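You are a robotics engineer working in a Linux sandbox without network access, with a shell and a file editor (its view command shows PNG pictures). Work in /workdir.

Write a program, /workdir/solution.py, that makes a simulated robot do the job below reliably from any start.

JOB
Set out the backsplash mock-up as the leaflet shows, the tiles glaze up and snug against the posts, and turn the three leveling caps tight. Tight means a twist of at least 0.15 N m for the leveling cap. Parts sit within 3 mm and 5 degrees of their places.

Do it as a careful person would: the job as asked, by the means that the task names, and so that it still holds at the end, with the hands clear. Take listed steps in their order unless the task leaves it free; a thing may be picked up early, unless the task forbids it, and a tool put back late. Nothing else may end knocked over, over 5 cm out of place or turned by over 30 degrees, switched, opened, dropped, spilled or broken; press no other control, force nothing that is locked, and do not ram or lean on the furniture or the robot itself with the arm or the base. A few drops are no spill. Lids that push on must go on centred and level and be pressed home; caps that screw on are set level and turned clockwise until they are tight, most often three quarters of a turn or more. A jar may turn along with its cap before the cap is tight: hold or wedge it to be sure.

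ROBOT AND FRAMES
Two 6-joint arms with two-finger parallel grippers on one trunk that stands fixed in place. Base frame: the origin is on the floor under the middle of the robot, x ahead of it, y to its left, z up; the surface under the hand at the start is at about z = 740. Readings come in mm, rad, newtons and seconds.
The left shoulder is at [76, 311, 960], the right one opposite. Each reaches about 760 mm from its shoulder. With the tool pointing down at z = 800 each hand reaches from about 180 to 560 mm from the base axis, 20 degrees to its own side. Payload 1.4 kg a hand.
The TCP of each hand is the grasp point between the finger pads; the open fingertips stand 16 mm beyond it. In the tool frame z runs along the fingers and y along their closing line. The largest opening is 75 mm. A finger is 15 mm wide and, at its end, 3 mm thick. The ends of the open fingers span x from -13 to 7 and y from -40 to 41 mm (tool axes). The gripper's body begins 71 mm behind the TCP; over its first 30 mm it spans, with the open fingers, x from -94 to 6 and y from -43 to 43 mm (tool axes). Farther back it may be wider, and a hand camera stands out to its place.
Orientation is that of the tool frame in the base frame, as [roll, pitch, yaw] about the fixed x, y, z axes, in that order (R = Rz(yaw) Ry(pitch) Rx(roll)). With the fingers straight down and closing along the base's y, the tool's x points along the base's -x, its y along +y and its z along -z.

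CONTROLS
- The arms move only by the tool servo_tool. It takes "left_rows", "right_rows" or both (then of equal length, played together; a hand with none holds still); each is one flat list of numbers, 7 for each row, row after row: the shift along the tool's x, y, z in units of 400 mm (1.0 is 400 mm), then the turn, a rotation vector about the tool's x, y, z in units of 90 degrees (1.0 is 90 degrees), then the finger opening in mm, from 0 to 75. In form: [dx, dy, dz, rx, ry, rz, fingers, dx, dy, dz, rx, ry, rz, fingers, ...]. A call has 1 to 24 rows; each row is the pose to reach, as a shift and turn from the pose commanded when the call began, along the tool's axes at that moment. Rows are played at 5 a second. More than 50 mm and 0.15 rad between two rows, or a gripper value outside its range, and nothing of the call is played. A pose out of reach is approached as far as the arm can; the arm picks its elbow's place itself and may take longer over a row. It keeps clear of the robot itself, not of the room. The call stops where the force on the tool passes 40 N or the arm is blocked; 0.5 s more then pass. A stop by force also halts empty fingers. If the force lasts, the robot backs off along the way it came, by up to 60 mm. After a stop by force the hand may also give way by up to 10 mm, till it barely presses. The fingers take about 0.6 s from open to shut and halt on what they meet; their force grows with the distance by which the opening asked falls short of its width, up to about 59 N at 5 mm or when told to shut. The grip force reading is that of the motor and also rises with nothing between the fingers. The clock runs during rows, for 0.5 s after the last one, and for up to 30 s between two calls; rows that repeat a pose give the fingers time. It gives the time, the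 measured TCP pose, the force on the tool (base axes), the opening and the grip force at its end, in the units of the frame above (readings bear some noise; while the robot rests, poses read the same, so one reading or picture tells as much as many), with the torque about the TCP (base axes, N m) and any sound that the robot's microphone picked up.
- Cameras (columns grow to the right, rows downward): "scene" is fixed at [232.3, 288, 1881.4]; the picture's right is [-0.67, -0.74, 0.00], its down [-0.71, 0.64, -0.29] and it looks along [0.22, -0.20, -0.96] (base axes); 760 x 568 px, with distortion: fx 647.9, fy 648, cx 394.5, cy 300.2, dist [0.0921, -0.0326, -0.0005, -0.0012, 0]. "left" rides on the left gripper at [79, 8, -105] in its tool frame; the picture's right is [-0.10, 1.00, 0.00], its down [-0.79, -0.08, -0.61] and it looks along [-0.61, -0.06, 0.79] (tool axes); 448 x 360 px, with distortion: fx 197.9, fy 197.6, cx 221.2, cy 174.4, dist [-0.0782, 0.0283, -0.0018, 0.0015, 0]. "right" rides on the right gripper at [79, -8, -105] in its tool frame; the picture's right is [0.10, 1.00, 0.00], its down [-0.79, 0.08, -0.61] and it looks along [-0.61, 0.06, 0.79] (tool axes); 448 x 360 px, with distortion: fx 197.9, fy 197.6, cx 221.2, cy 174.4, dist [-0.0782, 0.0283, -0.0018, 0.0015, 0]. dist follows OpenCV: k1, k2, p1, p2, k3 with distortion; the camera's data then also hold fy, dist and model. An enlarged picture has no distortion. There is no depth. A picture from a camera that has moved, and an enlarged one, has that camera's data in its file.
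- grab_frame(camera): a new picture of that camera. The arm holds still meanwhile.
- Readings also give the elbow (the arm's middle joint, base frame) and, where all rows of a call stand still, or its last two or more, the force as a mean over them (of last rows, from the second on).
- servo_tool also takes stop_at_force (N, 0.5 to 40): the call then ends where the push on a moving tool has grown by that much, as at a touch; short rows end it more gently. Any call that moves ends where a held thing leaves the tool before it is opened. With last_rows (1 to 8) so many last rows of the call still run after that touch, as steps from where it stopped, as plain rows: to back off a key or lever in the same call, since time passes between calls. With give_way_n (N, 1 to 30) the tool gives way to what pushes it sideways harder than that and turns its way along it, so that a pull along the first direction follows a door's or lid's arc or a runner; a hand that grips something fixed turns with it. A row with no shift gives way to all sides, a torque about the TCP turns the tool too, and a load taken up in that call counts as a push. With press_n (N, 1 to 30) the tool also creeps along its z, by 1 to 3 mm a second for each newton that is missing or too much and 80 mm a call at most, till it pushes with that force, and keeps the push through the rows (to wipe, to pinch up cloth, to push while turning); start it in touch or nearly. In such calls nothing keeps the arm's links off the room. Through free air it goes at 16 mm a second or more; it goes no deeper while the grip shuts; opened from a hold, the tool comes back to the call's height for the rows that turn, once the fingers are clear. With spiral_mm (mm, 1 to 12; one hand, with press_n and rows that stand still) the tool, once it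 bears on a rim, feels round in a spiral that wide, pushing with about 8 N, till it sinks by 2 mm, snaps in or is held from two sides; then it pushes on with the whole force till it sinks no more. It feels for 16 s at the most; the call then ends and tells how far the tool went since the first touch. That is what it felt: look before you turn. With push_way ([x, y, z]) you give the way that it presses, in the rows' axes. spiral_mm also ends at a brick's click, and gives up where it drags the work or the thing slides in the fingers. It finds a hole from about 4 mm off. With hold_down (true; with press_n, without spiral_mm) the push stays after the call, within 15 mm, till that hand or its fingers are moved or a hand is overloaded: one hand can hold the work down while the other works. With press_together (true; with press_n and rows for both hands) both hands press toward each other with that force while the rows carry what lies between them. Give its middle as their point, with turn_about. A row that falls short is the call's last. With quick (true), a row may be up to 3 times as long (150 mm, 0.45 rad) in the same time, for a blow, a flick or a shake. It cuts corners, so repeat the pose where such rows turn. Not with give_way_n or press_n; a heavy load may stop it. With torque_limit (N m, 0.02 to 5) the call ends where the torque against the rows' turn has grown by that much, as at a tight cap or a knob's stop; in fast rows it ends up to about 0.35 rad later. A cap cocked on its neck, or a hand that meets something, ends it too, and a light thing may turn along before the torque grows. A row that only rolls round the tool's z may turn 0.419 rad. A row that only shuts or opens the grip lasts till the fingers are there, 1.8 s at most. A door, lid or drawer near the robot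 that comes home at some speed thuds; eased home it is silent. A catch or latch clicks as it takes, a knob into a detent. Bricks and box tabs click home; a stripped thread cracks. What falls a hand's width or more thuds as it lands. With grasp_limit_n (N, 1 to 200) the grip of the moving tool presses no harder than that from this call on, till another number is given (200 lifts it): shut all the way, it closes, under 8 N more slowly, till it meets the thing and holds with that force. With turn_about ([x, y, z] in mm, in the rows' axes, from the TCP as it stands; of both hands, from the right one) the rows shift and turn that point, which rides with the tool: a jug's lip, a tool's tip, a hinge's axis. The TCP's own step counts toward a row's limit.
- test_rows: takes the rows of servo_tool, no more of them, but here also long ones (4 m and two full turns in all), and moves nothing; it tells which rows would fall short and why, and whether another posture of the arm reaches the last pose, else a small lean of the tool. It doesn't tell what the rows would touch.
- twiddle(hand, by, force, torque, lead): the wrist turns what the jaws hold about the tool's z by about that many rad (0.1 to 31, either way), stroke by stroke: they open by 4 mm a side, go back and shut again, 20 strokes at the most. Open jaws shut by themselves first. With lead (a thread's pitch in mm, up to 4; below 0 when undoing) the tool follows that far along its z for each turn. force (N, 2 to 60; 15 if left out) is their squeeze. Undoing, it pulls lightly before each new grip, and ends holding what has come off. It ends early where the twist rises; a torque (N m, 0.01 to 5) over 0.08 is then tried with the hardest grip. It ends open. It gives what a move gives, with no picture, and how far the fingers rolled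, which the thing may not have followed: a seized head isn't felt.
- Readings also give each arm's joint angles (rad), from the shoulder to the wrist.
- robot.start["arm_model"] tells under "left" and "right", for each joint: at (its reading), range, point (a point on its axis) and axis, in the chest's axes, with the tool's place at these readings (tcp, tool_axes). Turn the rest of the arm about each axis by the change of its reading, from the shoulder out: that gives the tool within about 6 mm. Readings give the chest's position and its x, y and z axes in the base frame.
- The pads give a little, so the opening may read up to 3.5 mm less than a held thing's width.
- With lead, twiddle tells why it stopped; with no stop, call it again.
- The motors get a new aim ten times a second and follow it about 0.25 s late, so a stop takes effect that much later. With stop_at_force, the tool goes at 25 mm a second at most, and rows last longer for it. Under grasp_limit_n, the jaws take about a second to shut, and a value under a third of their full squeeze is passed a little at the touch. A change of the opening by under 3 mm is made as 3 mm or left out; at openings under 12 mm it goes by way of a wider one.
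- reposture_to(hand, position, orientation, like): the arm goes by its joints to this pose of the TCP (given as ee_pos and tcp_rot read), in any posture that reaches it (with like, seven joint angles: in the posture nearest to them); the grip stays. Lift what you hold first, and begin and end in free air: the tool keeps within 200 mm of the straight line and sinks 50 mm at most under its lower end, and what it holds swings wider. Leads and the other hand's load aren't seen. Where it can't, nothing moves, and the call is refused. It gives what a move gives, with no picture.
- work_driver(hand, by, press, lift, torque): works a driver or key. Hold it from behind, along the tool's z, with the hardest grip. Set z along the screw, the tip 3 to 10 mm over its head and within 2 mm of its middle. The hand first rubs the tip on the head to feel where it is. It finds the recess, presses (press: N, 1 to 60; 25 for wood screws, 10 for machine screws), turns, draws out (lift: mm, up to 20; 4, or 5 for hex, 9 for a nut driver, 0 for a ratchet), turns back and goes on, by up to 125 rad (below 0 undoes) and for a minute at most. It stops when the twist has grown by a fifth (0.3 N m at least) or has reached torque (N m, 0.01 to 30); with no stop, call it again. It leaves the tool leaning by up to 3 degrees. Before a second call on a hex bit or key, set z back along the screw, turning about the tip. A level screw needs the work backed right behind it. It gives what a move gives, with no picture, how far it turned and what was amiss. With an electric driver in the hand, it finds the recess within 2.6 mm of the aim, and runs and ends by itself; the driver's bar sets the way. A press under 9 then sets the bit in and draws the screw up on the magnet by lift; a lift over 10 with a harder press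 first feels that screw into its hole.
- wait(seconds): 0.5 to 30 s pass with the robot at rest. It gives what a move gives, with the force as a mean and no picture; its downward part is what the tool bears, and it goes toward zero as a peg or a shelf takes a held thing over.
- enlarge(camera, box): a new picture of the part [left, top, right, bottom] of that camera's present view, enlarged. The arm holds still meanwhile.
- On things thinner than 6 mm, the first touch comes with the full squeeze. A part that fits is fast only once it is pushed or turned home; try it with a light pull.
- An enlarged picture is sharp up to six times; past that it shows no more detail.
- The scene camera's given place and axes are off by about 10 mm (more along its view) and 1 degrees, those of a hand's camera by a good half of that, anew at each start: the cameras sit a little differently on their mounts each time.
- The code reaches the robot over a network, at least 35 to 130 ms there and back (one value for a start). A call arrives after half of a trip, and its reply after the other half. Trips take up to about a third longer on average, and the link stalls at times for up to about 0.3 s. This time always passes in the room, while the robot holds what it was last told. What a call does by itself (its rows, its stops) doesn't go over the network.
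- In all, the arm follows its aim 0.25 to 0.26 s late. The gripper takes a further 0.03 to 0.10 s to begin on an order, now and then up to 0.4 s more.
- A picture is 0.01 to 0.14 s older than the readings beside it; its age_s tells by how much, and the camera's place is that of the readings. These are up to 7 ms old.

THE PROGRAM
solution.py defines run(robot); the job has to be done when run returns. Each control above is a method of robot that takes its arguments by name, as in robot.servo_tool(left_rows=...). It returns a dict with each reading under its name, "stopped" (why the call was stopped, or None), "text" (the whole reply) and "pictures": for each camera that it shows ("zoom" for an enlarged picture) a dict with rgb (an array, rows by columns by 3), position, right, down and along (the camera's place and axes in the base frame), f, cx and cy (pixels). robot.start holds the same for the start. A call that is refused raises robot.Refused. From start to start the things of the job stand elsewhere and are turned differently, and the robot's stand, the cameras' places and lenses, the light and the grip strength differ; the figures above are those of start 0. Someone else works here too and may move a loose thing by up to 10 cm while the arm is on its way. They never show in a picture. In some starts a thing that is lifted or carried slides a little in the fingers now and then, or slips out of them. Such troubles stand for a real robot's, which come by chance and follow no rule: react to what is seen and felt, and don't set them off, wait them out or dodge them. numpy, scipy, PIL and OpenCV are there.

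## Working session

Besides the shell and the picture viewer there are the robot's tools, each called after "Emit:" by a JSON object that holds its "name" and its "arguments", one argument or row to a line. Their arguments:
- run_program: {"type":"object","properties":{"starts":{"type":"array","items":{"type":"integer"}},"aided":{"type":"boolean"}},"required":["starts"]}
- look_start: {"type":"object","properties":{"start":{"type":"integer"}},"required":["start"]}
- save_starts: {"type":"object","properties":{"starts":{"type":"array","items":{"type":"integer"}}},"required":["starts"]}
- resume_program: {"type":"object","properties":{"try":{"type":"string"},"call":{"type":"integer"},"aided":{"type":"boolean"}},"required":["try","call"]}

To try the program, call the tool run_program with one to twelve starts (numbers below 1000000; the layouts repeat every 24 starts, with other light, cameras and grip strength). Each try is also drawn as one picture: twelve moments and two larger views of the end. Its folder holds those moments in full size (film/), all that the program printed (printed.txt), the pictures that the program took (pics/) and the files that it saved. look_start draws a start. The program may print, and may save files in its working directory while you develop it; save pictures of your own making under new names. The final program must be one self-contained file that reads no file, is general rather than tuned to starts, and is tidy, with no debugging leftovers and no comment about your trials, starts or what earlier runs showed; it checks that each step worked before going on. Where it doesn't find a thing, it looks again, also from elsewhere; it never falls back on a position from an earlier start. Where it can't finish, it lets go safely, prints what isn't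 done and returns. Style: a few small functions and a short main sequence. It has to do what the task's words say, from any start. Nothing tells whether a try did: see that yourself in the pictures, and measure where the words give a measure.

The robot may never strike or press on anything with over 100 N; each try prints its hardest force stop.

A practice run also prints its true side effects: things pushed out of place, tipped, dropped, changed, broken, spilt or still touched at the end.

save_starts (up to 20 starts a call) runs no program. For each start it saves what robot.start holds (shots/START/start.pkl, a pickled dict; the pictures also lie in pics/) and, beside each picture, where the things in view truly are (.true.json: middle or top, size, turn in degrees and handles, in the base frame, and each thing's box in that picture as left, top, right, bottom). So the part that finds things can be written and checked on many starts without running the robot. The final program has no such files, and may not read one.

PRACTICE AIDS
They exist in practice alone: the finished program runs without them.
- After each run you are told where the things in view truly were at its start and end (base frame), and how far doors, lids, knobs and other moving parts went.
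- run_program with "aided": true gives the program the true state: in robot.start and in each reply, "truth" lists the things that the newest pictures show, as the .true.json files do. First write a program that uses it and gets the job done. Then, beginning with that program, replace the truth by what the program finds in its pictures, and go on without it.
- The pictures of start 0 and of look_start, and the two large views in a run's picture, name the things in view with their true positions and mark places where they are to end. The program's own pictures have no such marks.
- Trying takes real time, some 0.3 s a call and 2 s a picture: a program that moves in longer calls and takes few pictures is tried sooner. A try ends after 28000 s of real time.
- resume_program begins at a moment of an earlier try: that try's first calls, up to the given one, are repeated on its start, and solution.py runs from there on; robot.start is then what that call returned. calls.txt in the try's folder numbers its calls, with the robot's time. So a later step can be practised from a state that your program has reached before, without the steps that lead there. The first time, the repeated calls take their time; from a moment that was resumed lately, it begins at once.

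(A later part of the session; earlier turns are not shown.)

```bash
cd /workdir/dev; cat src/50_bench* src/60_plan*
```

```text
# ---------------------------------------------------------------- the bench

SWEET_RAY = np.array([0, -0.34, 0.94])
GOOD = 0.78
VIEWPOINTS = [(0, 0), (10, 50), (10, -50)]

# Views of the board for the calibration: lean, roll, spin, distance, and a shift along the board.
CALIBRATION_VIEWS = [(5, 0, 0, 260, 0), (35, 0, 0, 230, 50), (-10, 0, 0, 190, -50), (30, 0, 60, 220, 0),
                     (0, 0, 95, 190, 50), (10, -25, 80, 200, -50), (15, -25, 0, 210, 0), (15, 25, 0, 210, 50),
                     (10, 25, -80, 200, -50), (0, 0, -95, 190, 0), (30, 0, -60, 220, 50)]


def outer_points(arm):
    """Points of the hand and of what it holds, in the tool frame."""
    return np.vstack([hand_points(arm.opening)] + ([carry(arm.grasp, arm.held.points)] if arm.held else []))


class Bench:
    """The arms and what is known of the table."""

    def __init__(self, robot):
        self.arms = [Arm(robot, 'left'), Arm(robot, 'right')]
        self.top, self.board, self.things, self.surveys = None, None, [], 0
        self.lost_on_board = set()

    def all_but(self, *things):
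        return [thing for thing in self.things if thing not in things]

    def part_in(self, slot):
        return next((thing for thing in self.things if thing.slot is slot), None)

    def handy_arm(self, point):
        """The arm nearest to a point; the one that is out already is preferred."""
        return min(self.arms, key=lambda arm: norm(point[:2] - arm.base[:2, 3]) + 90 * arm.is_parked)

    def on_board(self, thing, margin=0):
        return np.all(np.abs(carry(inv(self.board.pose), [thing.place])[0, :2]) < (185 + margin, 80 + margin))

    def headroom(self, points):
        """How far each set of points lies above the height at which it can pass over everything."""
        floor = np.full(points.shape[:-1], TABLE + (48 if self.board else 85))
        if self.board:
            over = np.all(np.abs(carry(inv(self.board.pose), points)[..., :2]) < (225, 120), -1)
            floor[over] = BOARD_TOP + (58 if any(thing.slot for thing in self.things if thing.kind == 'cap') else 48)
        return (points[..., 2] - floor).min(-1)

    def route(self, arm, q, spare):
        """Joint positions that rise clear of everything, swing over and come down at q."""
        points = outer_points(arm)
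        poses = arm.true_pose(np.linspace(arm.q, q, 24))
        placed = carry(poses, points)
        limit = min([thing.corners[:, 0].min() - 25 for thing in self.things if thing.kind == 'leaflet'], default=700)
        over = shift(-np.maximum(placed[..., 0].max(1) - max(limit, placed[[0, -1], :, 0].max()), 0)) @ poses
        rise = maximum_filter1d(np.maximum(spare - self.headroom(carry(over, points)), 0), 5)
        over = shift(z=rise) @ over
        over = shift(maximum_filter1d(np.maximum(-body_gap(over), 0), 3)) @ over
        path = arm.joints(np.vstack([straight(poses[0], over[0]), over, straight(over[-1], poses[-1])]))
        return np.clip(path, LOWEST, HIGHEST)

    def travel(self, arm, q, opening=None):
        """Takes an arm to the joint position q, with the other one out of its way."""
        for other in self.arms:
            if other is not arm and not other.is_parked and q is not arm.parked:
                self.travel(other, other.parked)
        if not any(arm.follow(self.route(arm, q, spare), opening, pace) for spare, pace in ((0, 1), (15, 0.6), (40, 0.4))):
            raise Trouble('the %s arm was stopped on its way' % arm.side)

    def face(self, arm, point, lean=0, roll=0, spin=0, distance=200):
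        """Brings the camera to look at a point, leaning out farther if it must; tells whether it could."""
        away = np.asarray(point) - arm.base[:3, 3]
        tools = (turn(Z, np.arctan2(away[1], away[0])) @ turn(Y, -np.arange(lean, 62, 4) * DEG)
                 @ turn(X, roll * DEG) @ turn(Z, spin * DEG) @ DOWN)
        tools[:, :3, 3] = point - carry(tools @ arm.camera, [SWEET_RAY * distance])[:, 0]
        q, placed = arm.joints(tools), carry(tools, outer_points(arm))
        fine = (slack(q) > 0) & (q[:, 2] > STIFF_ELBOW) & (self.headroom(placed) > -8) & (body_gap(tools) > 8)
        fine &= Relief(self.all_but(arm.held)).clearance(placed, 20) > 0
        if fine.any():
            self.travel(arm, q[fine.argmax()], None if arm.held else 75)
        return fine.any()

    def survey(self, sideways=1):
        """Pictures of the whole table."""
        views = []
        for arm in self.arms:
            for azimuth in np.array([42, 21, 0, -21, -42]) * DEG * arm.outward:
                point = carry(flat(arm.base, TABLE) @ turn(Z, azimuth), [(440, 0, 0)])[0]
                if self.face(arm, point, 0, 15 * arm.outward * sideways, -90 * arm.outward * sideways, 330):
                    views.append(View(arm))
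        return views

    def take_stock(self):
        """Finds the board, calibrates the arms on it, and finds the parts."""
        views = []
        for sideways in (1, -1, 0):
            views += self.survey(sideways)
            self.top, self.things = read_map(views)
            self.board = next((thing for thing in self.things if thing.kind == 'board'), None)
            if self.board:
                break
        else:
            raise Trouble('the board was not found')
        fits = []
        for arm in self.arms[::-1]:
            for lean, roll, spin, distance, aside in CALIBRATION_VIEWS:
                along = np.clip(carry(inv(self.board.pose), [arm.base[:3, 3]])[0, 0], -60, 60) + aside
                if self.face(arm, carry(self.board.pose, [(along, 0, 0)])[0], lean, roll, spin, distance):
                    views.append(View(arm))
                    fit = self.find_board(views[-1], either_way=not fits)
                    if fit.score > GOOD:
                        self.board.pose = self.board.pose if fits else flat(fit.pose, BOARD_TOP)
                        fits.append(fit)
                        calibrate(self.arms, fits, self.board)
            if sum(fit.view.arm is arm for fit in fits) < 4:
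                raise Trouble('the %s camera could not measure the board' % arm.side)
        self.top, things = read_map(views)
        self.things = [self.board] + [thing for thing in things if thing.kind != 'board']

    def strangers(self, views, known):
        """The parts in the views, on the table or on the board, that are not among the known ones."""
        return [thing for floor in (TABLE, BOARD_TOP) for thing in spot_things(views, floor, known)
                if thing.kind in GRIPS and self.top.depth(thing.place) > 10
                and (self.on_board(thing) if floor > TABLE else not self.on_board(thing, 5))]

    def look_again(self):
        """Surveys the table anew, from another side, and adds the parts that are not accounted for."""
        self.surveys += 1
        self.things += self.strangers(self.survey((1, -1, 0)[self.surveys % 3]), self.things)

    def examine(self, thing):
        """Measures a thing that lies about, or near where it was, from several sides if need be; else forgets it."""
        if self.on_board(thing, 10):
            self.lost_on_board.add(thing.kind)
        for lean, spin in VIEWPOINTS + VIEWPOINTS[:1]:
            arm = self.handy_arm(thing.place)
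            if self.face(arm, thing.place, lean, 0, spin, 250 if thing.kind == 'trim' else 190):
                if self.measure(arm, thing, afresh=True):
                    return True
                near = [found for found in self.strangers([View(arm)], self.all_but(thing)) if found.kind == thing.kind]
                thing.pose = min(near + [thing] * (not near), key=lambda found: norm(found.place - thing.place)).pose
        self.things.remove(thing)
        return False

    def loose(self, kind):
        """The measured parts of a kind that are not yet in place; only those on the board if some lie there."""
        for look in range(5):
            if look:
                self.look_again()
            things = [thing for thing in self.things if thing.kind == kind and not thing.slot]
            things = [thing for thing in things if self.on_board(thing)] or things
            things = [thing for thing in things if thing.measured or self.examine(thing)]
            if sum(thing.kind == kind for thing in self.things) >= sum(slot.kind == kind for slot in SLOTS):
                self.lost_on_board.discard(kind)
            if things and kind not in self.lost_on_board:
                return things
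        raise Trouble('a %s cannot be found' % kind)

    def find_board(self, view, either_way=False):
        return max((best_fit(view, 'board', around(self.board.pose @ turn(Z, angle), 20, 2), [20, 20, 15, 0.06, 0.06, 0.06],
                             pivot=view.tool, search=15) for angle in (0, np.pi)[:1 + either_way]), key=lambda fit: fit.score)

    def measure_board(self, view, spread=2.0):
        """Updates the board, and with it all that lies on it, from a picture; tells whether that worked."""
        screens = [thing for thing in self.things if thing.slot or thing is view.arm.held]
        for scale in (1, 4):
            fit = Fit(view, 'board', self.board.pose, scale * spread * np.array([1, 1, 1, 0.003, 0.003, 0.004]),
                      pivot=flat(view.tool, BOARD_TOP), others=screens, search=4 * scale)
            if fit.score > GOOD:
                for thing in screens:
                    if thing.slot:
                        thing.pose = fit.pose @ inv(self.board.pose) @ thing.pose
                self.board.pose = fit.pose
                return True
        return False

    def close_up(self, arm, thing, margin=22):
        middle = carry(thing.pose, [thing.corners.mean(0)])[0]
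        distance = norm(middle - (arm.pose @ arm.camera)[:3, 3])
        return View(arm, middle, np.clip(0.85 * distance / (norm(np.ptp(thing.corners, axis=0)) / 2 + margin), 1, 4))

    def measure(self, arm, thing, afresh=False):
        """Updates a thing that lies about from a close picture; tells whether it was there."""
        view, others = self.close_up(arm, thing), self.all_but(thing)
        if not afresh:
            fit = Fit(view, thing.kind, thing.pose, [1.5 if thing.kind == 'trim' else 8, 8, 1.5, 0.015, 0.015, 0.1], None, others, 7)
        else:
            guesses = resting_poses(thing, BOARD_TOP if self.on_board(thing) else TABLE)
            fit = best_fit(view, thing.kind, guesses, [8, 8, 2, 0.015, 0.015, 0.25], None, others, 10, enough=2)
            if fit.score < 0.88 and self.on_board(thing, 40):
                guesses = [shift(z=6) @ guess for guess in ([*guesses, fit.pose] if thing.kind in TOPPLED else around(guesses[0], 12, 2))]
                fit = best_fit(view, thing.kind, guesses + [fit.pose], [8, 8, 10, 0.15, 0.15, 0.25], None, others, 10)
        if fit.score > GOOD:
            thing.pose, thing.measured = at_rest(fit.pose, thing), True
        return fit.score > GOOD

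    def measure_held(self, arm):
        """Updates how the held thing sits in the fingers; tells whether it showed there."""
        arm.held.pose = arm.pose @ arm.grasp
        view = self.close_up(arm, arm.held)
        for scale in (1, 3):
            fit = Fit(view, arm.held.kind, arm.held.pose, scale * np.array([1.5, 1, 1.2, 0.01, 0.02, 0.01]),
                      pivot=view.tool @ shift(z=10), search=4 * scale)
            if fit.score > GOOD or fit.score > 0.55 and fit.hits.mean() > 0.65 and arm.held.kind in TOPPLED:
                arm.held.pose, arm.grasp = fit.pose, arm.camera @ fit.seen
                return True
        return False


# How a part lies on its side, round the spot under its middle.
TOPPLED = {'spacer': shift(z=9.0) @ turn(X, 106 * DEG) @ shift(z=-12.5), 'cap': shift(z=16.2) @ turn(X, 97.5 * DEG) @ shift(z=-17.5)}


def resting_poses(thing, floor):
    """The ways in which a thing may lie that look alike on the map."""
    if thing.kind not in TOPPLED:
        return flat(thing.pose, floor) @ turn(Z, np.array([0, 90] if thing.kind == 'half tile' else [0]) * DEG)
    level = flat(thing.pose @ shift(z=thing.corners[:, Z].max() / 2), floor) @ turn(Z, np.arange(12) * 30 * DEG)
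    return [*level[:6 if thing.kind == 'spacer' else 1], *(level @ TOPPLED[thing.kind])]


def at_rest(pose, thing):
    """The measured pose of a thing, made level and set on the table or the board where it nearly is so."""
    if pose[Z, Z] > np.cos(2.5 * DEG):
        pose = flat(pose, pose[Z, 3])
    low = carry(pose, thing.corners)[:, Z].min()
    return shift(z=next((floor - low for floor in (TABLE, BOARD_TOP) if -8 < low - floor < 1), 0)) @ pose

# ---------------------------------------------------------------- planning

class Slot:
    """Where a part belongs on the board, the offsets (x, y, yaw) through which it slides there, and the force that seats it."""

    def __init__(self, kind, x, y, z=0.0, yaw=0, way=((0, 0, 0),), press=(0, 0, 0)):
        self.kind, self.seat, self.press = kind, shift(x, y, z) @ turn(Z, yaw * DEG), press
        self.way = [shift(x + dx, y + dy) @ turn(Z, spin * DEG) @ shift(-x, -y) for dx, dy, spin in way]

    def __str__(self):
        return 'the %s at (%.0f, %.0f) on the board' % (self.kind, *self.seat[:2, 3])


# A full tile barely fits between two posts, so it enters corner first and is swung in along the middle post.
CORNER_FIRST = np.array([(6, 13, 4), (6, 6.5, 4), (-7, 6, 4), (-6, 0, 2), (-3, -1.5, 0)])
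DIAGONAL = np.array([(5, 5, 0), (-1, -1, 0)])
FAR_ROW = ([Slot('teal tile', 52 * side, 26.8, way=CORNER_FIRST * (side, 1, side), press=(0, -3, 0)) for side in (-1, 1)]
           + [Slot('half tile', 129.8 * side, 26.8, way=DIAGONAL * (side, 1, 1), press=(-2.5 * side, -2, 0)) for side in (-1, 1)])
NEAR_ROW = [Slot(kind, x, -26.8, way=[(0, -20, 0)]) for kind, x in (('cream tile', 0), ('teal tile', -104.8), ('teal tile', 104.8))]
SPACERS = [Slot('spacer', 52.3 * side, -30, 1.7, yaw=90) for side in (-1, 1)]
PUSH_GAP, PUSH_HEIGHT = 7.0, 2.5
TRIM = Slot('trim', 0, PIN_Y)
CAPS = [Slot('cap', x, 0, TILE_THICK) for x in sorted(POSTS, key=abs)]
SLOTS = FAR_ROW + NEAR_ROW + SPACERS + [TRIM] + CAPS
PITCH, THREAD, FIRST_TURN, TIGHT = 3.0, 12.0, turn(Z, -60 * DEG), 0.15

# How each part is taken: the hand's turns and its shifts along the part, pairs of a sideways tilt and
# the height of the fingertips over the part's underside, and the openings for taking it and letting it go.
Grip = namedtuple('Grip', 'spins shifts stances wide narrow')
FULL_TILE = Grip((0, 180), (-30, -15, 0, 15, 30), [(0, 2.5)], 69, 61)
GRIPS = {
    'teal tile': FULL_TILE,
    'cream tile': FULL_TILE,
    'half tile': Grip((0, 90, 180, 270), (-12, -6, 0, 6, 12), [(0, 2.5)], 69, 60),
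    'trim': Grip((0, 180), range(-80, 81, 20), [(0, 5.0), (12, 1.0), (-12, 1.0)], 32, 23),
    'spacer': Grip(np.arange(0, 360, 22.5), (0,), [(0, 13.0), (0, 17.0)], 32, 27),
    'cap': Grip(range(0, 360, 15), (0,), [(0, 15.0)], 46, 38),
}


def grasps(kind, leans=range(-30, 56, 5), shifts=None):
    """Tool poses in the part's frame, and what each of them costs."""
    grip = GRIPS[kind]
    spin, along, lean, stance = grid(grip.spins, shifts or grip.shifts, leans, range(len(grip.stances)))
    roll, height = np.array(grip.stances)[stance].T
    tools = turn(Z, spin * DEG) @ shift(along) @ turn(Y, -lean * DEG) @ turn(X, roll * DEG) @ DOWN @ shift(z=-11)
    tips = np.transpose(grid([FINGER[0, 1], FRONT], (-grip.wide / 2, grip.wide / 2), [TIP]))
    cost = np.abs(lean - 5) / 60 + np.abs(along) / 45 + (stance > 0)
    if kind == 'spacer':
        cost += np.abs(np.sin(spin * DEG)) + 3 * np.abs(np.sin(2 * spin * DEG))
    return shift(z=height - carry(tools, tips)[..., 2].min(-1)) @ tools, cost


def strain(arm, tools):
    """What it costs the arm to take up the poses: more near the limits of its joints, endless beyond."""
    q = arm.joints(tools)
    room = slack(q)
    cost = 3 * np.maximum(0.3 - room, 0) + 3 * np.maximum(STIFF_ELBOW + 0.2 - q[..., 2], 0)
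    return np.where((room > 0.05) & (body_gap(tools) > 8), cost, np.inf)


def effort(relief, arm, tools, opening):
    """The strain of the poses, and more where the hand comes near something."""
    cost = strain(arm, tools)
    fine = np.isfinite(cost)
    points = carry(tools[fine], hand_points(opening))
    cost[fine] += np.where(relief.clearance(points, 2) > -0.5, 0.6 * (relief.clearance(points, 7) < -0.5), np.inf)
    return cost


def seatings(slot):
    """The poses, in the board's frame, in which a part can be brought to its slot, and their costs."""
    tilts = (0, 5, 10, 15) if slot in FAR_ROW else (0,)
    tilt, spin = grid(tilts, np.arange(0, 360, 15 if slot.kind == 'cap' else 180))
    return slot.seat @ shift(y=-25) @ turn(X, tilt * DEG) @ shift(y=25) @ turn(Z, spin * DEG), tilt / 6


def placing_costs(relief, arm, board, slot, tools):
    """The cost of each seating with each of the grasps."""
    seats, cost = seatings(slot)
    seats = shift(z=6 * (slot is TRIM) + 11 * (slot in CAPS)) @ seats
    stages = [slot.way[0] @ seats] + [seats] * (slot in FAR_ROW) + [seats @ FIRST_TURN] * (slot in CAPS)
    return cost[:, None] + np.max([effort(relief, arm, (board.pose @ stage)[:, None] @ tools, GRIPS[slot.kind].narrow)
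                                   for stage in stages], 0)


def crowding(relief, top, thing, poses):
    """How near the thing comes to others in each pose on the table: 0 with room for the hand, endless with none."""
    points = carry(poses, thing.points)
    points[..., 2] = TABLE + 4
    fine = (relief.clearance(points, 1) > 0) & (top.depth(points).min(1) > 20) & (points[..., 0].min(1) > 235)
    return np.where(fine, 2 * (relief.clearance(points, 12) < 0) + (relief.clearance(points, 28) < 0), np.inf)


def free_spots(relief, top, thing):
    """Poses on the table at which the thing can be put down for a new grasp."""
    x, y, yaw = grid(np.arange(290, 600, 40), np.arange(-480, 481, 40), np.arange(0, 180, 180 if thing.kind == 'cap' else 20))
    spots = shift(x, y, TABLE) @ turn(Z, yaw * DEG)
    return spots[crowding(relief, top, thing, spots) == 0]


Plan = namedtuple('Plan', 'cost thing arm grasp spot')


def plan_move(bench, thing, slot):
    """The best way to take the thing: to its slot, or to a spot from which it can go there."""
    tools, cost = grasps(thing.kind)
    wide, relief = GRIPS[thing.kind].wide, Relief(bench.all_but(thing))
    taking = [cost + effort(relief, arm, thing.pose @ tools, wide) for arm in bench.arms]
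    placing = [placing_costs(relief, arm, bench.board, slot, tools).min(0) for arm in bench.arms]
    plans = [Plan((take + place).min(), thing, arm, tools[(take + place).argmin()], None)
             for arm, take, place in zip(bench.arms, taking, placing)]
    if min(plan.cost for plan in plans) > 2.5 + np.min(taking) + np.min(cost + placing):
        spots = free_spots(relief, bench.top, thing)
        costs = [[via(arm, spots, tools, ends) for arm, ends in zip(bench.arms, both)] for both in (taking, cost + placing)]
        totals = np.min(costs, 1).sum(0)
        for i in np.argsort(totals)[:min(12, np.isfinite(totals).sum())]:
            there = np.array([effort(relief, arm, spots[i] @ tools, wide) for arm in bench.arms])
            number, best = np.unravel_index((taking + there).argmin(), there.shape)
            total = 2 + (taking + there).min() + (there + cost + placing).min()
            plans.append(Plan(total, thing, bench.arms[number], tools[best], spots[i]))
    return min(plans, key=lambda plan: plan.cost)


def via(arm, spots, tools, costs):
    """For each spot, the least cost of a grasp that also works there."""
    best = np.argsort(costs)[:min(24, np.isfinite(costs).sum())]
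    if len(best) == 0 or len(spots) == 0:
        return np.full(len(spots), np.inf)
    return (strain(arm, spots[:, None] @ tools[best]) + costs[best]).min(1)


def fingertip_poses(arm, point):
    """Tool poses with the lowest corner of the shut fingers at a point, and their costs.

    The rubber of the fingertips only bears up to a lean of 45 degrees.
    """
    away = point - arm.base[:3, 3]
    lean, spin = grid(np.arange(-10, 45, 6), np.arange(-108, 109, 18))
    tools = turn(Z, np.arctan2(away[1], away[0])) @ turn(Y, -lean * DEG) @ turn(Z, spin * DEG) @ DOWN
    tips = carry(tools, FINGER_EDGES[:4])
    weights = np.exp(-2 * tips[..., 2:])
    lowest = (tips * weights).sum(1) / weights.sum(1)
    lowest[:, 2] = tips[..., 2].min(1)
    return shift(*(point - lowest).T) @ tools, np.abs(lean) / 40 + np.abs(spin) / 400


def distances_to_go(bench, relief, thing, cell):
    """For a grid of shifts of the thing, the cost of dragging it on to where it is easy to take."""
    steps = np.arange(-25, 26) * cell
    poses = shift(*grid(steps, steps)) @ thing.pose
    toll = 1 + crowding(relief, bench.top, thing, poses)
    to_go = np.full(len(poses), np.inf)
    tools, cost = grasps(thing.kind, leans=(-5, 10, 25), shifts=(0,))
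    to_go[toll < 5] = 6 * np.min([cost + effort(relief, arm, poses[toll < 5, None] @ tools, GRIPS[thing.kind].wide)
                                  for arm in bench.arms], (0, 2))
    to_go += 2 * toll
    to_go, toll = to_go.reshape(len(steps), -1), toll.reshape(len(steps), -1)
    for _ in steps:
        to_go = np.minimum(to_go, minimum_filter(to_go, 3) + toll)
    return np.minimum(to_go, minimum_filter(to_go, 3) + 4)


def plan_drag(bench, thing, cell=20):
    """The best straight pull, with a fingertip on its top, for a thing that cannot be taken where it lies."""
    relief = Relief(bench.all_but(thing))
    angles = yaw_of(thing.pose) + np.arange(24) * 15 * DEG
    ways = np.column_stack([np.cos(angles), np.sin(angles)])
    shifts = ways[:, None] * cell * np.arange(1, 21)[:, None]
    moves = shift(shifts[..., 0], shifts[..., 1])
    toll = 1 + crowding(relief, bench.top, thing, moves.reshape(-1, 4, 4) @ thing.pose).reshape(moves.shape[:2])
    left = distances_to_go(bench, relief, thing, cell)[tuple(np.moveaxis(np.int32((shifts / cell).round()) + 25, -1, 0))]
    route = (0.7 * toll.cumsum(1) + left) / 4
    size, best = thing.corners.max(0), Plan(np.inf, thing, None, None, None)
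    spots = {(x * (size[0] - inset), y * max(size[1] - inset, 0), inset)
             for inset in (12, 7) for x in (-1, -0.5, 0, 0.5, 1) for y in (-1, 0, 1)}
    for x, y, inset in spots:
        point = carry(thing.pose, [(x, y, size[2])])[0]
        lever = (point - thing.place)[:2]
        skew = (np.abs(ways @ (lever[1], -lever[0])) + np.maximum(-ways @ lever, 0)) / (20 + size[0] / 3) + (12 - inset) / 3
        for arm in bench.arms:
            tools, cost = fingertip_poses(arm, point)
            cost = cost + effort(relief, arm, tools, 0)
            for i in np.argsort(cost)[:min(3, np.isfinite(cost).sum())]:
                total = np.where(np.isfinite(route), 0.0, np.inf)
                total[total == 0] = effort(relief, arm, moves[total == 0] @ tools[i], 0)
                total = cost[i] + np.maximum.accumulate(total, 1) + route + skew[:, None]
                if total.min() < best.cost:
                    best = Plan(total.min(), thing, arm, inv(thing.pose) @ tools[i], moves.reshape(-1, 4, 4)[total.argmin()] @ thing.pose)
    return best


def plan_slide(bench, tile, way):
    """The plan to slide a tile that lies on the board, with a fingertip on its middle."""
    relief, move, plans = Relief(bench.all_but(tile)), shift(*bench.board.pose[:3, :3] @ way), []
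    for arm in bench.arms:
        tools, cost = fingertip_poses(arm, tile.place + TILE_THICK * UP)
        cost = cost + np.maximum(effort(relief, arm, tools, 0), effort(relief, arm, move @ tools, 0))
        plans.append(Plan(cost.min() + arm.is_parked, tile, arm, inv(tile.pose) @ tools[cost.argmin()], move @ tile.pose))
    return min(plans, key=lambda plan: plan.cost)


def plan_push(bench, tile, stroke, aside):
    """The plan to stand the shut fingers before a tile of the near row, so that they push it home as they open."""
    relief, plans = Relief(bench.all_but(tile)), []
    tools, cost = grasps(tile.kind, shifts=(0,))
    edges = carry(tools, FINGER_EDGES)
    touching = np.abs(edges[..., Z] - (TILE_THICK - PUSH_HEIGHT)) < 1.5
    middles = (np.where(touching, edges[..., X], -99).max(1) + np.where(touching, edges[..., X], 99).min(1)) / 2
    y = (inv(bench.board.pose) @ tile.pose)[Y, 3] - 25 - PUSH_GAP
    tools = bench.board.pose @ shift(tile.slot.seat[X, 3] + aside - middles, y, PUSH_HEIGHT) @ tools
    for arm in bench.arms:
        total = 3 * cost + np.maximum(effort(relief, arm, tools, 0), effort(relief, arm, tools, 2 * stroke))
        plans.append(Plan(total.min() + arm.is_parked / 2, tile, arm, inv(bench.board.pose) @ tools[total.argmin()], None))
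    return min(plans, key=lambda plan: plan.cost)


def plan_turning(bench, cap):
    """The arm and its tool poses, in the frame of the cap's seat, for the longest clockwise stroke."""
    relief, plans = Relief(bench.all_but(cap)), []
    for lean in range(0, 46, 5):
        tools = turn(Z, -np.arange(72) * 10 * DEG) @ grasps('cap', leans=(lean,))[0][0]
        for arm in bench.arms:
            cost = np.max([effort(relief, arm, bench.board.pose @ cap.slot.seat @ shift(z=z) @ tools, GRIPS['cap'].wide)
                           for z in (0, 12)], 0)
            for first, count in zip(*grid(range(36), range(4, 17))):
                total = cost[first:first + count].max() + lean / 50 + 12 / count + arm.is_parked / 3
                plans.append(Plan(total, cap, arm, tools[first:first + count], None))
    return min(plans, key=lambda plan: plan.cost)
```

```bash
cd /workdir/dev; cat src/70_skills* src/80_job*
```

```text
# ---------------------------------------------------------------- taking and putting down

def approach(bench, plan, opening):
    """Brings the hand over a thing, makes sure that it is still there, and gives the tool pose at it."""
    arm, thing, expected = plan.arm, plan.thing, plan.thing.place
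    if not np.isfinite(plan.cost):
        raise Trouble('the %s is out of reach' % thing.kind)
    bench.travel(arm, arm.joints(shift(z=45) @ thing.pose @ plan.grasp), opening)
    if not bench.measure(arm, thing) or norm(thing.place - expected) > 12:
        thing.measured = False
        raise Trouble('the %s is not where it was' % thing.kind)
    return thing.pose @ plan.grasp


def pick(bench, plan):
    """Takes a thing.  The fingers centre and square it; the readings tell the rest of the grasp."""
    arm, thing = plan.arm, plan.thing
    tool = approach(bench, plan, GRIPS[thing.kind].wide)
    arm.glide(shift(z=16) @ tool)
    arm.settle_at(tool)
    arm.steer(tool, (1.2, 2, 2), flat(tool, 0))
    arm.grip(0)
    arm.held, thing.slot = thing, None
    arm.grasp = to_pose(to_step(inv(arm.pose) @ tool) * (1, 0, 1, 0, 1, 0)) @ inv(plan.grasp)
    arm.glide(shift(z=25) @ arm.pose)


def let_go(arm, rise=30):
    thing = arm.held
    thing.pose, arm.held = arm.pose @ arm.grasp, None
    arm.grip(arm.width + 11)
    arm.glide(shift(z=14) @ arm.pose, shift(z=rise) @ arm.pose)


def put_down(bench, arm, spot):
    thing = arm.held
    bench.travel(arm, arm.joints(shift(z=25) @ spot @ inv(arm.grasp)))
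    arm.glide(shift(z=-3) @ spot @ inv(arm.grasp), pace=0.15)
    arm.glide(arm.pose)
    let_go(arm)
    thing.pose, thing.measured = flat(thing.pose, TABLE), False


def drag(bench, plan):
    """Presses a fingertip on the thing and slides it to the plan's spot."""
    arm, thing = plan.arm, plan.thing
    expected, start = thing.place, approach(bench, plan, 0)
    move = (plan.spot[:3, 3] - expected)[:2]
    arm.settle_at(shift(z=4) @ start)
    arm.steer(start, (1.5, 1.5, 5))
    arm.glide(start, pace=0.1, force=-1.5 * UP)
    arm.glide(start, force=-4.5 * UP)
    arm.glide(shift(*move) @ start, pace=0.25, force=np.append(3 * move / norm(move), -4.5))
    end = arm.pose
    arm.glide(end)
    arm.glide(shift(z=25) @ end)
    thing.pose, thing.measured = shift(*(end - start)[:2, 3]) @ thing.pose, False


def fetch(bench, slot):
    """Gets a part for the slot into a hand that can put it there."""
    for _ in range(10):
        things = bench.loose(slot.kind)
        plan = min((plan_move(bench, thing, slot) for thing in things), key=lambda plan: plan.cost)
        if not np.isfinite(plan.cost):
            drag(bench, min((plan_drag(bench, thing) for thing in things), key=lambda plan: plan.cost))
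            continue
        pick(bench, plan)
        if plan.spot is None:
            return plan.arm
        put_down(bench, plan.arm, plan.spot)
    raise Trouble('no %s could be taken' % slot.kind)


# ---------------------------------------------------------------- work on the board

def hover_over(bench, arm, slot, height):
    """Brings the held part over its slot and measures the board; gives the tool pose for an offset from the seat."""
    relief = Relief(bench.all_but(arm.held))
    costs = placing_costs(relief, arm, bench.board, slot, inv(arm.grasp)[None])[:, 0]
    seat = seatings(slot)[0][costs.argmin()]

    def tool(offset=np.eye(4), z=0.0):
        return bench.board.pose @ shift(z=z) @ offset @ seat @ inv(arm.grasp)

    bench.travel(arm, arm.joints(tool(slot.way[0], height)))
    bench.measure_held(arm)
    bench.measure_board(View(arm))
    return tool


def offset_of(bench, thing):
    """How far a part is from its seat: x and y along the board, z, and its turn in degrees."""
    pose = inv(bench.board.pose) @ thing.pose
    spin, period = (yaw_of(pose) - yaw_of(thing.slot.seat)) / DEG, 180
    return np.append(pose[:3, 3] - thing.slot.seat[:3, 3], (spin + period / 2) % period - period / 2)


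def inspect(bench, thing):
    """Measures a part against the board, both in one view, and gives its offset from its seat."""
    for lean, spin in VIEWPOINTS:
        arm = bench.handy_arm(thing.place)
        if bench.face(arm, thing.place, lean, 0, spin, 230 if thing.kind == 'trim' else 170) and bench.measure_board(View(arm)):
            guess = flat(inv(bench.board.pose) @ thing.pose, thing.slot.seat[2, 3])
            fit = best_fit(bench.close_up(arm, thing), thing.kind, bench.board.pose @ around(guess, 4, 1),
                           [3, 3, 0.2, 0.002, 0.002, 0.04], others=bench.all_but(thing), search=3)
            if fit.score > GOOD:
                thing.pose, thing.measured = fit.pose, True
                return offset_of(bench, thing)
    thing.slot, thing.measured = None, False
    raise Trouble('the %s is not to be seen in its place' % thing.kind)


def leave_in(arm, slot):
    arm.glide(arm.pose)
    arm.held.slot = slot
    let_go(arm)


def lay_far_tile(bench, arm, slot):
    """Slides the tile in against the posts."""
    tool = hover_over(bench, arm, slot, 24)
    arm.settle_at(tool(slot.way[0], 4))
    arm.steer(tool(slot.way[0], 3), (1.2, 1.2, 1), bench.board.pose)
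    arm.glide(tool(slot.way[0], 0), pace=0.1, relax=False)
    arm.glide(*[tool(offset, -0.5) for offset in slot.way], pace=0.06)
    arm.glide(tool(slot.way[-1], -1), pace=0.1, force=bench.board.pose[:3, :3] @ slot.press - 0.7 * UP)
    leave_in(arm, slot)


def snug_far_tile(bench, tile):
    """Slides the tile up to the posts where it is not there yet; tells whether it lies right."""
    for attempt in range(3):
        x, y, _, spin = inspect(bench, tile)
        if max(abs(x), abs(y), abs(spin)) > 4.5:
            return False
        if max(abs(x) - 0.4, y, abs(spin) - 0.6) < 0.9 + 0.3 * attempt:
            return True
        drag(bench, plan_slide(bench, tile, 1.5 * np.array(tile.slot.press)))
        tile.pose = bench.board.pose @ tile.slot.seat
    return False


def lay_near_tile(bench, arm, slot):
    """Lays the tile before its place, where the fingers have room."""
    tool = hover_over(bench, arm, slot, 24)
    arm.settle_at(tool(slot.way[0], 2.5))
    bench.measure_held(arm)
    bench.measure_board(View(arm))
    arm.steer(tool(slot.way[0], 2), (0.35, 2, 0.8), bench.board.pose)
    arm.held.slot = slot
    let_go(arm)


def push_home(bench, tile, aside):
    """Pushes a tile of the near row against its post, by opening the fingers before it."""
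    short = -offset_of(bench, tile)[Y]
    stroke = min(PUSH_GAP + short + 5, 37.5)
    plan = plan_push(bench, tile, stroke, aside)
    if not np.isfinite(plan.cost):
        raise Trouble('%s cannot be pushed home' % tile.slot)
    arm = plan.arm
    bench.travel(arm, arm.joints(shift(z=40) @ bench.board.pose @ plan.grasp), 0)
    bench.measure_board(View(arm))
    arm.settle_at(bench.board.pose @ plan.grasp)
    arm.steer(bench.board.pose @ plan.grasp, (1, 1.5, 0.7), bench.board.pose)
    arm.grip(2 * stroke)
    arm.grip(2 * stroke - 16)
    arm.glide(shift(z=30) @ arm.pose)
    tile.pose = shift(*short * bench.board.pose[:3, Y]) @ tile.pose


def snug_near_tile(bench, tile):
    """Pushes the tile home; tells whether it lies right, and else leaves it where the fingers can take it."""
    x, y, _, spin = inspect(bench, tile)
    if y < -9 and (abs(x) > 1.3 or abs(spin) > 4):
        return False
    for attempt in range(4):
        if y > -0.9 and abs(spin) < 0.8:
            break
        push_home(bench, tile, np.clip(-3 * spin, -6, 6) * (attempt > 0))
        x, y, _, spin = inspect(bench, tile)
    if max(abs(x), abs(y), abs(spin)) < 1.7:
        return True
    drag(bench, plan_slide(bench, tile, (0, -22, 0)))
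    return False


def dip_to(arm, pose):
    """Dips to the height of a pose, or till the hand bears on something; tells how much higher it stays."""
    for extra in (0.5, 1.5, 2.5):
        left = (arm.pose - pose)[Z, 3]
        if left > 0.9:
            arm.dip(min(left + extra, 9))
    return (arm.pose - pose)[Z, 3]


def lower_into(bench, arm, aim, within, depth):
    """Lines the held part up over the tool pose that `aim` gives, and dips; tells how far it sank past that pose."""
    arm.settle_at(shift(z=3.5) @ aim())
    bench.measure_board(View(arm))
    rim = aim()
    arm.steer(shift(z=-2) @ rim, within, bench.board.pose)
    return depth - dip_to(arm, shift(z=-depth) @ rim)


def find_joint(bench, arm, slot):
    """The x of the tile edges on both sides of a spacer's slot, in the board's frame."""
    view, edges = View(arm, carry(bench.board.pose, [slot.seat[:3, 3]])[0], 1.8), []
    for tile in bench.things:
        if tile.slot in NEAR_ROW and abs((tile.slot.seat - slot.seat)[X, 3]) < 60:
            fit = Fit(view, tile.kind, tile.pose, [1.5, 1, 0.2, 0.002, 0.002, 0.015], others=bench.all_but(tile), search=2)
            tile.pose = fit.pose if fit.score > GOOD else tile.pose
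            ends = carry(inv(bench.board.pose) @ tile.pose, [(-50, 0, 0), (50, 0, 0)])[:, X]
            edges.append(ends[np.abs(ends - slot.seat[X, 3]).argmin()])
    return np.sort(edges)


def set_spacer(bench, arm, slot):
    """Lowers the spacer's tapered blade into the joint, all the way if it has to wedge the tiles apart."""
    tool = hover_over(bench, arm, slot, 22)
    for aside in (0, 0, 0.7, -0.7, 0, 1.4, -1.4, 0):
        edges = find_joint(bench, arm, slot)
        offset = shift(edges.mean() - slot.seat[X, 3] + aside)
        if lower_into(bench, arm, lambda: tool(offset, BLADE), (0.35, 1.0, 1.0), 3.5) > 2:
            break
        arm.glide(tool(offset, 20))
        bench.measure_held(arm)
        bench.measure_board(View(arm))
    else:
        raise Trouble('%s does not go in' % slot)
    if np.ptp(edges) < 3.7:
        dip_to(arm, tool(offset))
    arm.held.slot = slot
    let_go(arm)


def about(slot, motion):
    """A motion round a slot, as an offset in the board's frame."""
    middle = shift(*slot.seat[:2, 3])
    return middle @ motion @ inv(middle)


def hang_trim(bench, arm, slot):
    """Rests the trim on the pins, and swings it gently till both holes find them."""
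    tool = hover_over(bench, arm, slot, 25)
    for _ in range(3):
        arm.settle_at(tool(z=13))
        bench.measure_board(View(arm))
        for along, swing in [(0, 0)] + [(along, 2.4 * DEG) for along in (0, -1.3, 1.3, -2.6, 2.6, -3.9, 3.9)]:
            arm.glide(*tool(about(slot, shift(along) @ turn(Z, [0, swing, -swing, 0])), 5), pace=0.1, force=-2 * UP)
            if carry(inv(bench.board.pose) @ arm.pose @ arm.grasp, [(x, 0, 0) for x in PINS])[:, Z].max() < 7.7:
                return leave_in(arm, slot)
        arm.glide(shift(z=14) @ arm.pose, pace=0.1)
        bench.measure_held(arm)
    raise Trouble('the trim does not find its pins')


def sits_right(bench, part):
    x, y, _, spin = inspect(bench, part)
    return max(abs(x), abs(y) + np.ptp(part.corners[:, X]) / 2 * abs(spin) * DEG, abs(spin) / 1.6) < 2.5


def start_cap(bench, arm, slot):
    """Lowers the cap over its post and starts it on the thread."""
    tool = hover_over(bench, arm, slot, 36)
    for x, y in ((0, 0), (0, 0), (1.8, 0), (-1.8, 0), (0, 1.8), (0, -1.8)):
        if lower_into(bench, arm, lambda: tool(shift(x, y), POST_HEIGHT - TILE_THICK), (0.6, 0.6, 10), 7) > 4.5:
            arm.glide(tool(z=THREAD - 1), pace=0.1, force=-UP)
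            arm.glide(tool(about(slot, FIRST_TURN), THREAD - 1.5), force=-UP)
            return leave_in(arm, slot)
        arm.glide(tool(z=36))
        bench.measure_held(arm)
    raise Trouble('%s does not go over its post' % slot)


def height_of_cap(bench, arm, cap):
    """Measures how high the cap still is over its seat."""
    seat = bench.board.pose @ cap.slot.seat
    guess = seat @ shift(z=offset_of(bench, cap)[Z])
    fit = Fit(bench.close_up(arm, cap), 'cap', guess, [0.7, 0.7, 2, 0.005, 0.005, 0.01], search=4)
    if fit.score < 0.4:
        cap.slot, cap.measured = None, False
        raise Trouble('the cap is not on its post')
    height = np.clip((fit.pose - seat)[Z, 3], 0, THREAD)
    cap.pose = seat @ shift(z=height)
    return height


def bears_twist(bench, arm, slot):
    """Twists the cap with the hardest grip; tells whether it bore well over the twist that counts as tight."""
    arm.grip(0)
    for _ in range(2):
        onward = bench.board.pose @ about(slot, turn(Z, -DEG)) @ inv(bench.board.pose)
        arm.glide(onward @ arm.pose, force=(0, 0, 0, 0, 0, -2000 * TIGHT), relax=False)
    lag = arm.aim - arm.q - arm.lead(arm.q)
    twist = (abs(lag[5]) - FRICTION[5]) * STIFFNESS[5] / abs(arm.pose[Z, Z])
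    arm.glide(arm.pose)
    return twist > 1.9 * TIGHT


def tighten(bench, cap):
    """Turns the cap down stroke by stroke, with a grip so light that it slips at the seat, till it is tight."""
    plan, wide = plan_turning(bench, cap), GRIPS['cap'].wide
    if not np.isfinite(plan.cost):
        raise Trouble('%s cannot be turned' % cap.slot)
    arm, sinking = plan.arm, np.arange(len(plan.grasp)) * PITCH / 36

    def stroke(height):
        return bench.board.pose @ cap.slot.seat @ shift(z=np.maximum(height - sinking, 0)) @ plan.grasp

    bench.travel(arm, arm.joints(shift(z=35) @ stroke(THREAD)[0]), wide)
    bench.measure_board(View(arm))
    height, tight = height_of_cap(bench, arm, cap), False
    arm.settle_at(stroke(height)[0])
    for _ in range(int(2 * THREAD / sinking[-1])):
        tight = height < 2.5 and bears_twist(bench, arm, cap.slot)
        if tight:
            break
        arm.grip(0, grasp_limit_n=12)
        arm.glide(*stroke(height)[1:], pace=0.85, torque_limit=0.25)
        arm.grip(wide, grasp_limit_n=200)
        reached = norm(to_step(inv(arm.pose) @ stroke(height))[:, 3:], axis=1).argmin()
        cap.pose = shift(z=-min(sinking[reached], height)) @ cap.pose
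        arm.glide(*stroke(height - sinking[reached])[reached::-1], pace=1.2)
        height = height_of_cap(bench, arm, cap)
    arm.grip(wide)
    arm.glide(shift(z=30) @ arm.pose)
    if not tight:
        raise Trouble('%s does not get tight' % cap.slot)
    return True


# ---------------------------------------------------------------- the job

def set_aside(bench):
    """Puts down what the hands hold."""
    for arm in bench.arms:
        if arm.held:
            relief = Relief(bench.all_but(arm.held))
            spots = free_spots(relief, bench.top, arm.held)
            cost = effort(relief, arm, spots @ inv(arm.grasp), GRIPS[arm.held.kind].wide)
            put_down(bench, arm, spots[np.argmin(cost + norm(spots[:, :2, 3] - arm.pose[:2, 3], axis=1) / 300)])


def fill(bench, slot, place, secure):
    """Brings a part to the slot and secures it there; takes it again until it sits right."""
    for _ in range(8):
        try:
            set_aside(bench)
            if not bench.part_in(slot):
                place(bench, fetch(bench, slot), slot)
            part = bench.part_in(slot)
            if secure(bench, part):
                return
            part.slot = None
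        except Trouble as trouble:
            print('Trying again:', trouble)
    raise Trouble('%s is not in place' % slot)


def in_order(bench, slots):
    """The slots of a step; of the joints, that nearer to the loose spacers comes first."""
    spacers = [thing.place for thing in bench.things if thing.kind == 'spacer']
    if slots is SPACERS and spacers:
        return sorted(slots, key=lambda slot: norm((bench.board.pose @ slot.seat)[:3, 3] - np.mean(spacers, 0)))
    return slots


STEPS = [(FAR_ROW, lay_far_tile, snug_far_tile), (NEAR_ROW, lay_near_tile, snug_near_tile),
         (SPACERS, set_spacer, sits_right), ([TRIM], hang_trim, sits_right), (CAPS, start_cap, tighten)]


def run(robot):
    bench, to_do = Bench(robot), list(SLOTS)
    try:
        bench.take_stock()
        for slots, place, secure in STEPS:
            for slot in in_order(bench, slots):
                fill(bench, slot, place, secure)
                to_do.remove(slot)
    except (Trouble, robot.Refused) as trouble:
        print('Stopped: %s.  Not done: %s.' % (trouble, '; '.join(map(str, to_do))))
    set_aside(bench)
    for arm in bench.arms:
        bench.travel(arm, arm.parked)
```

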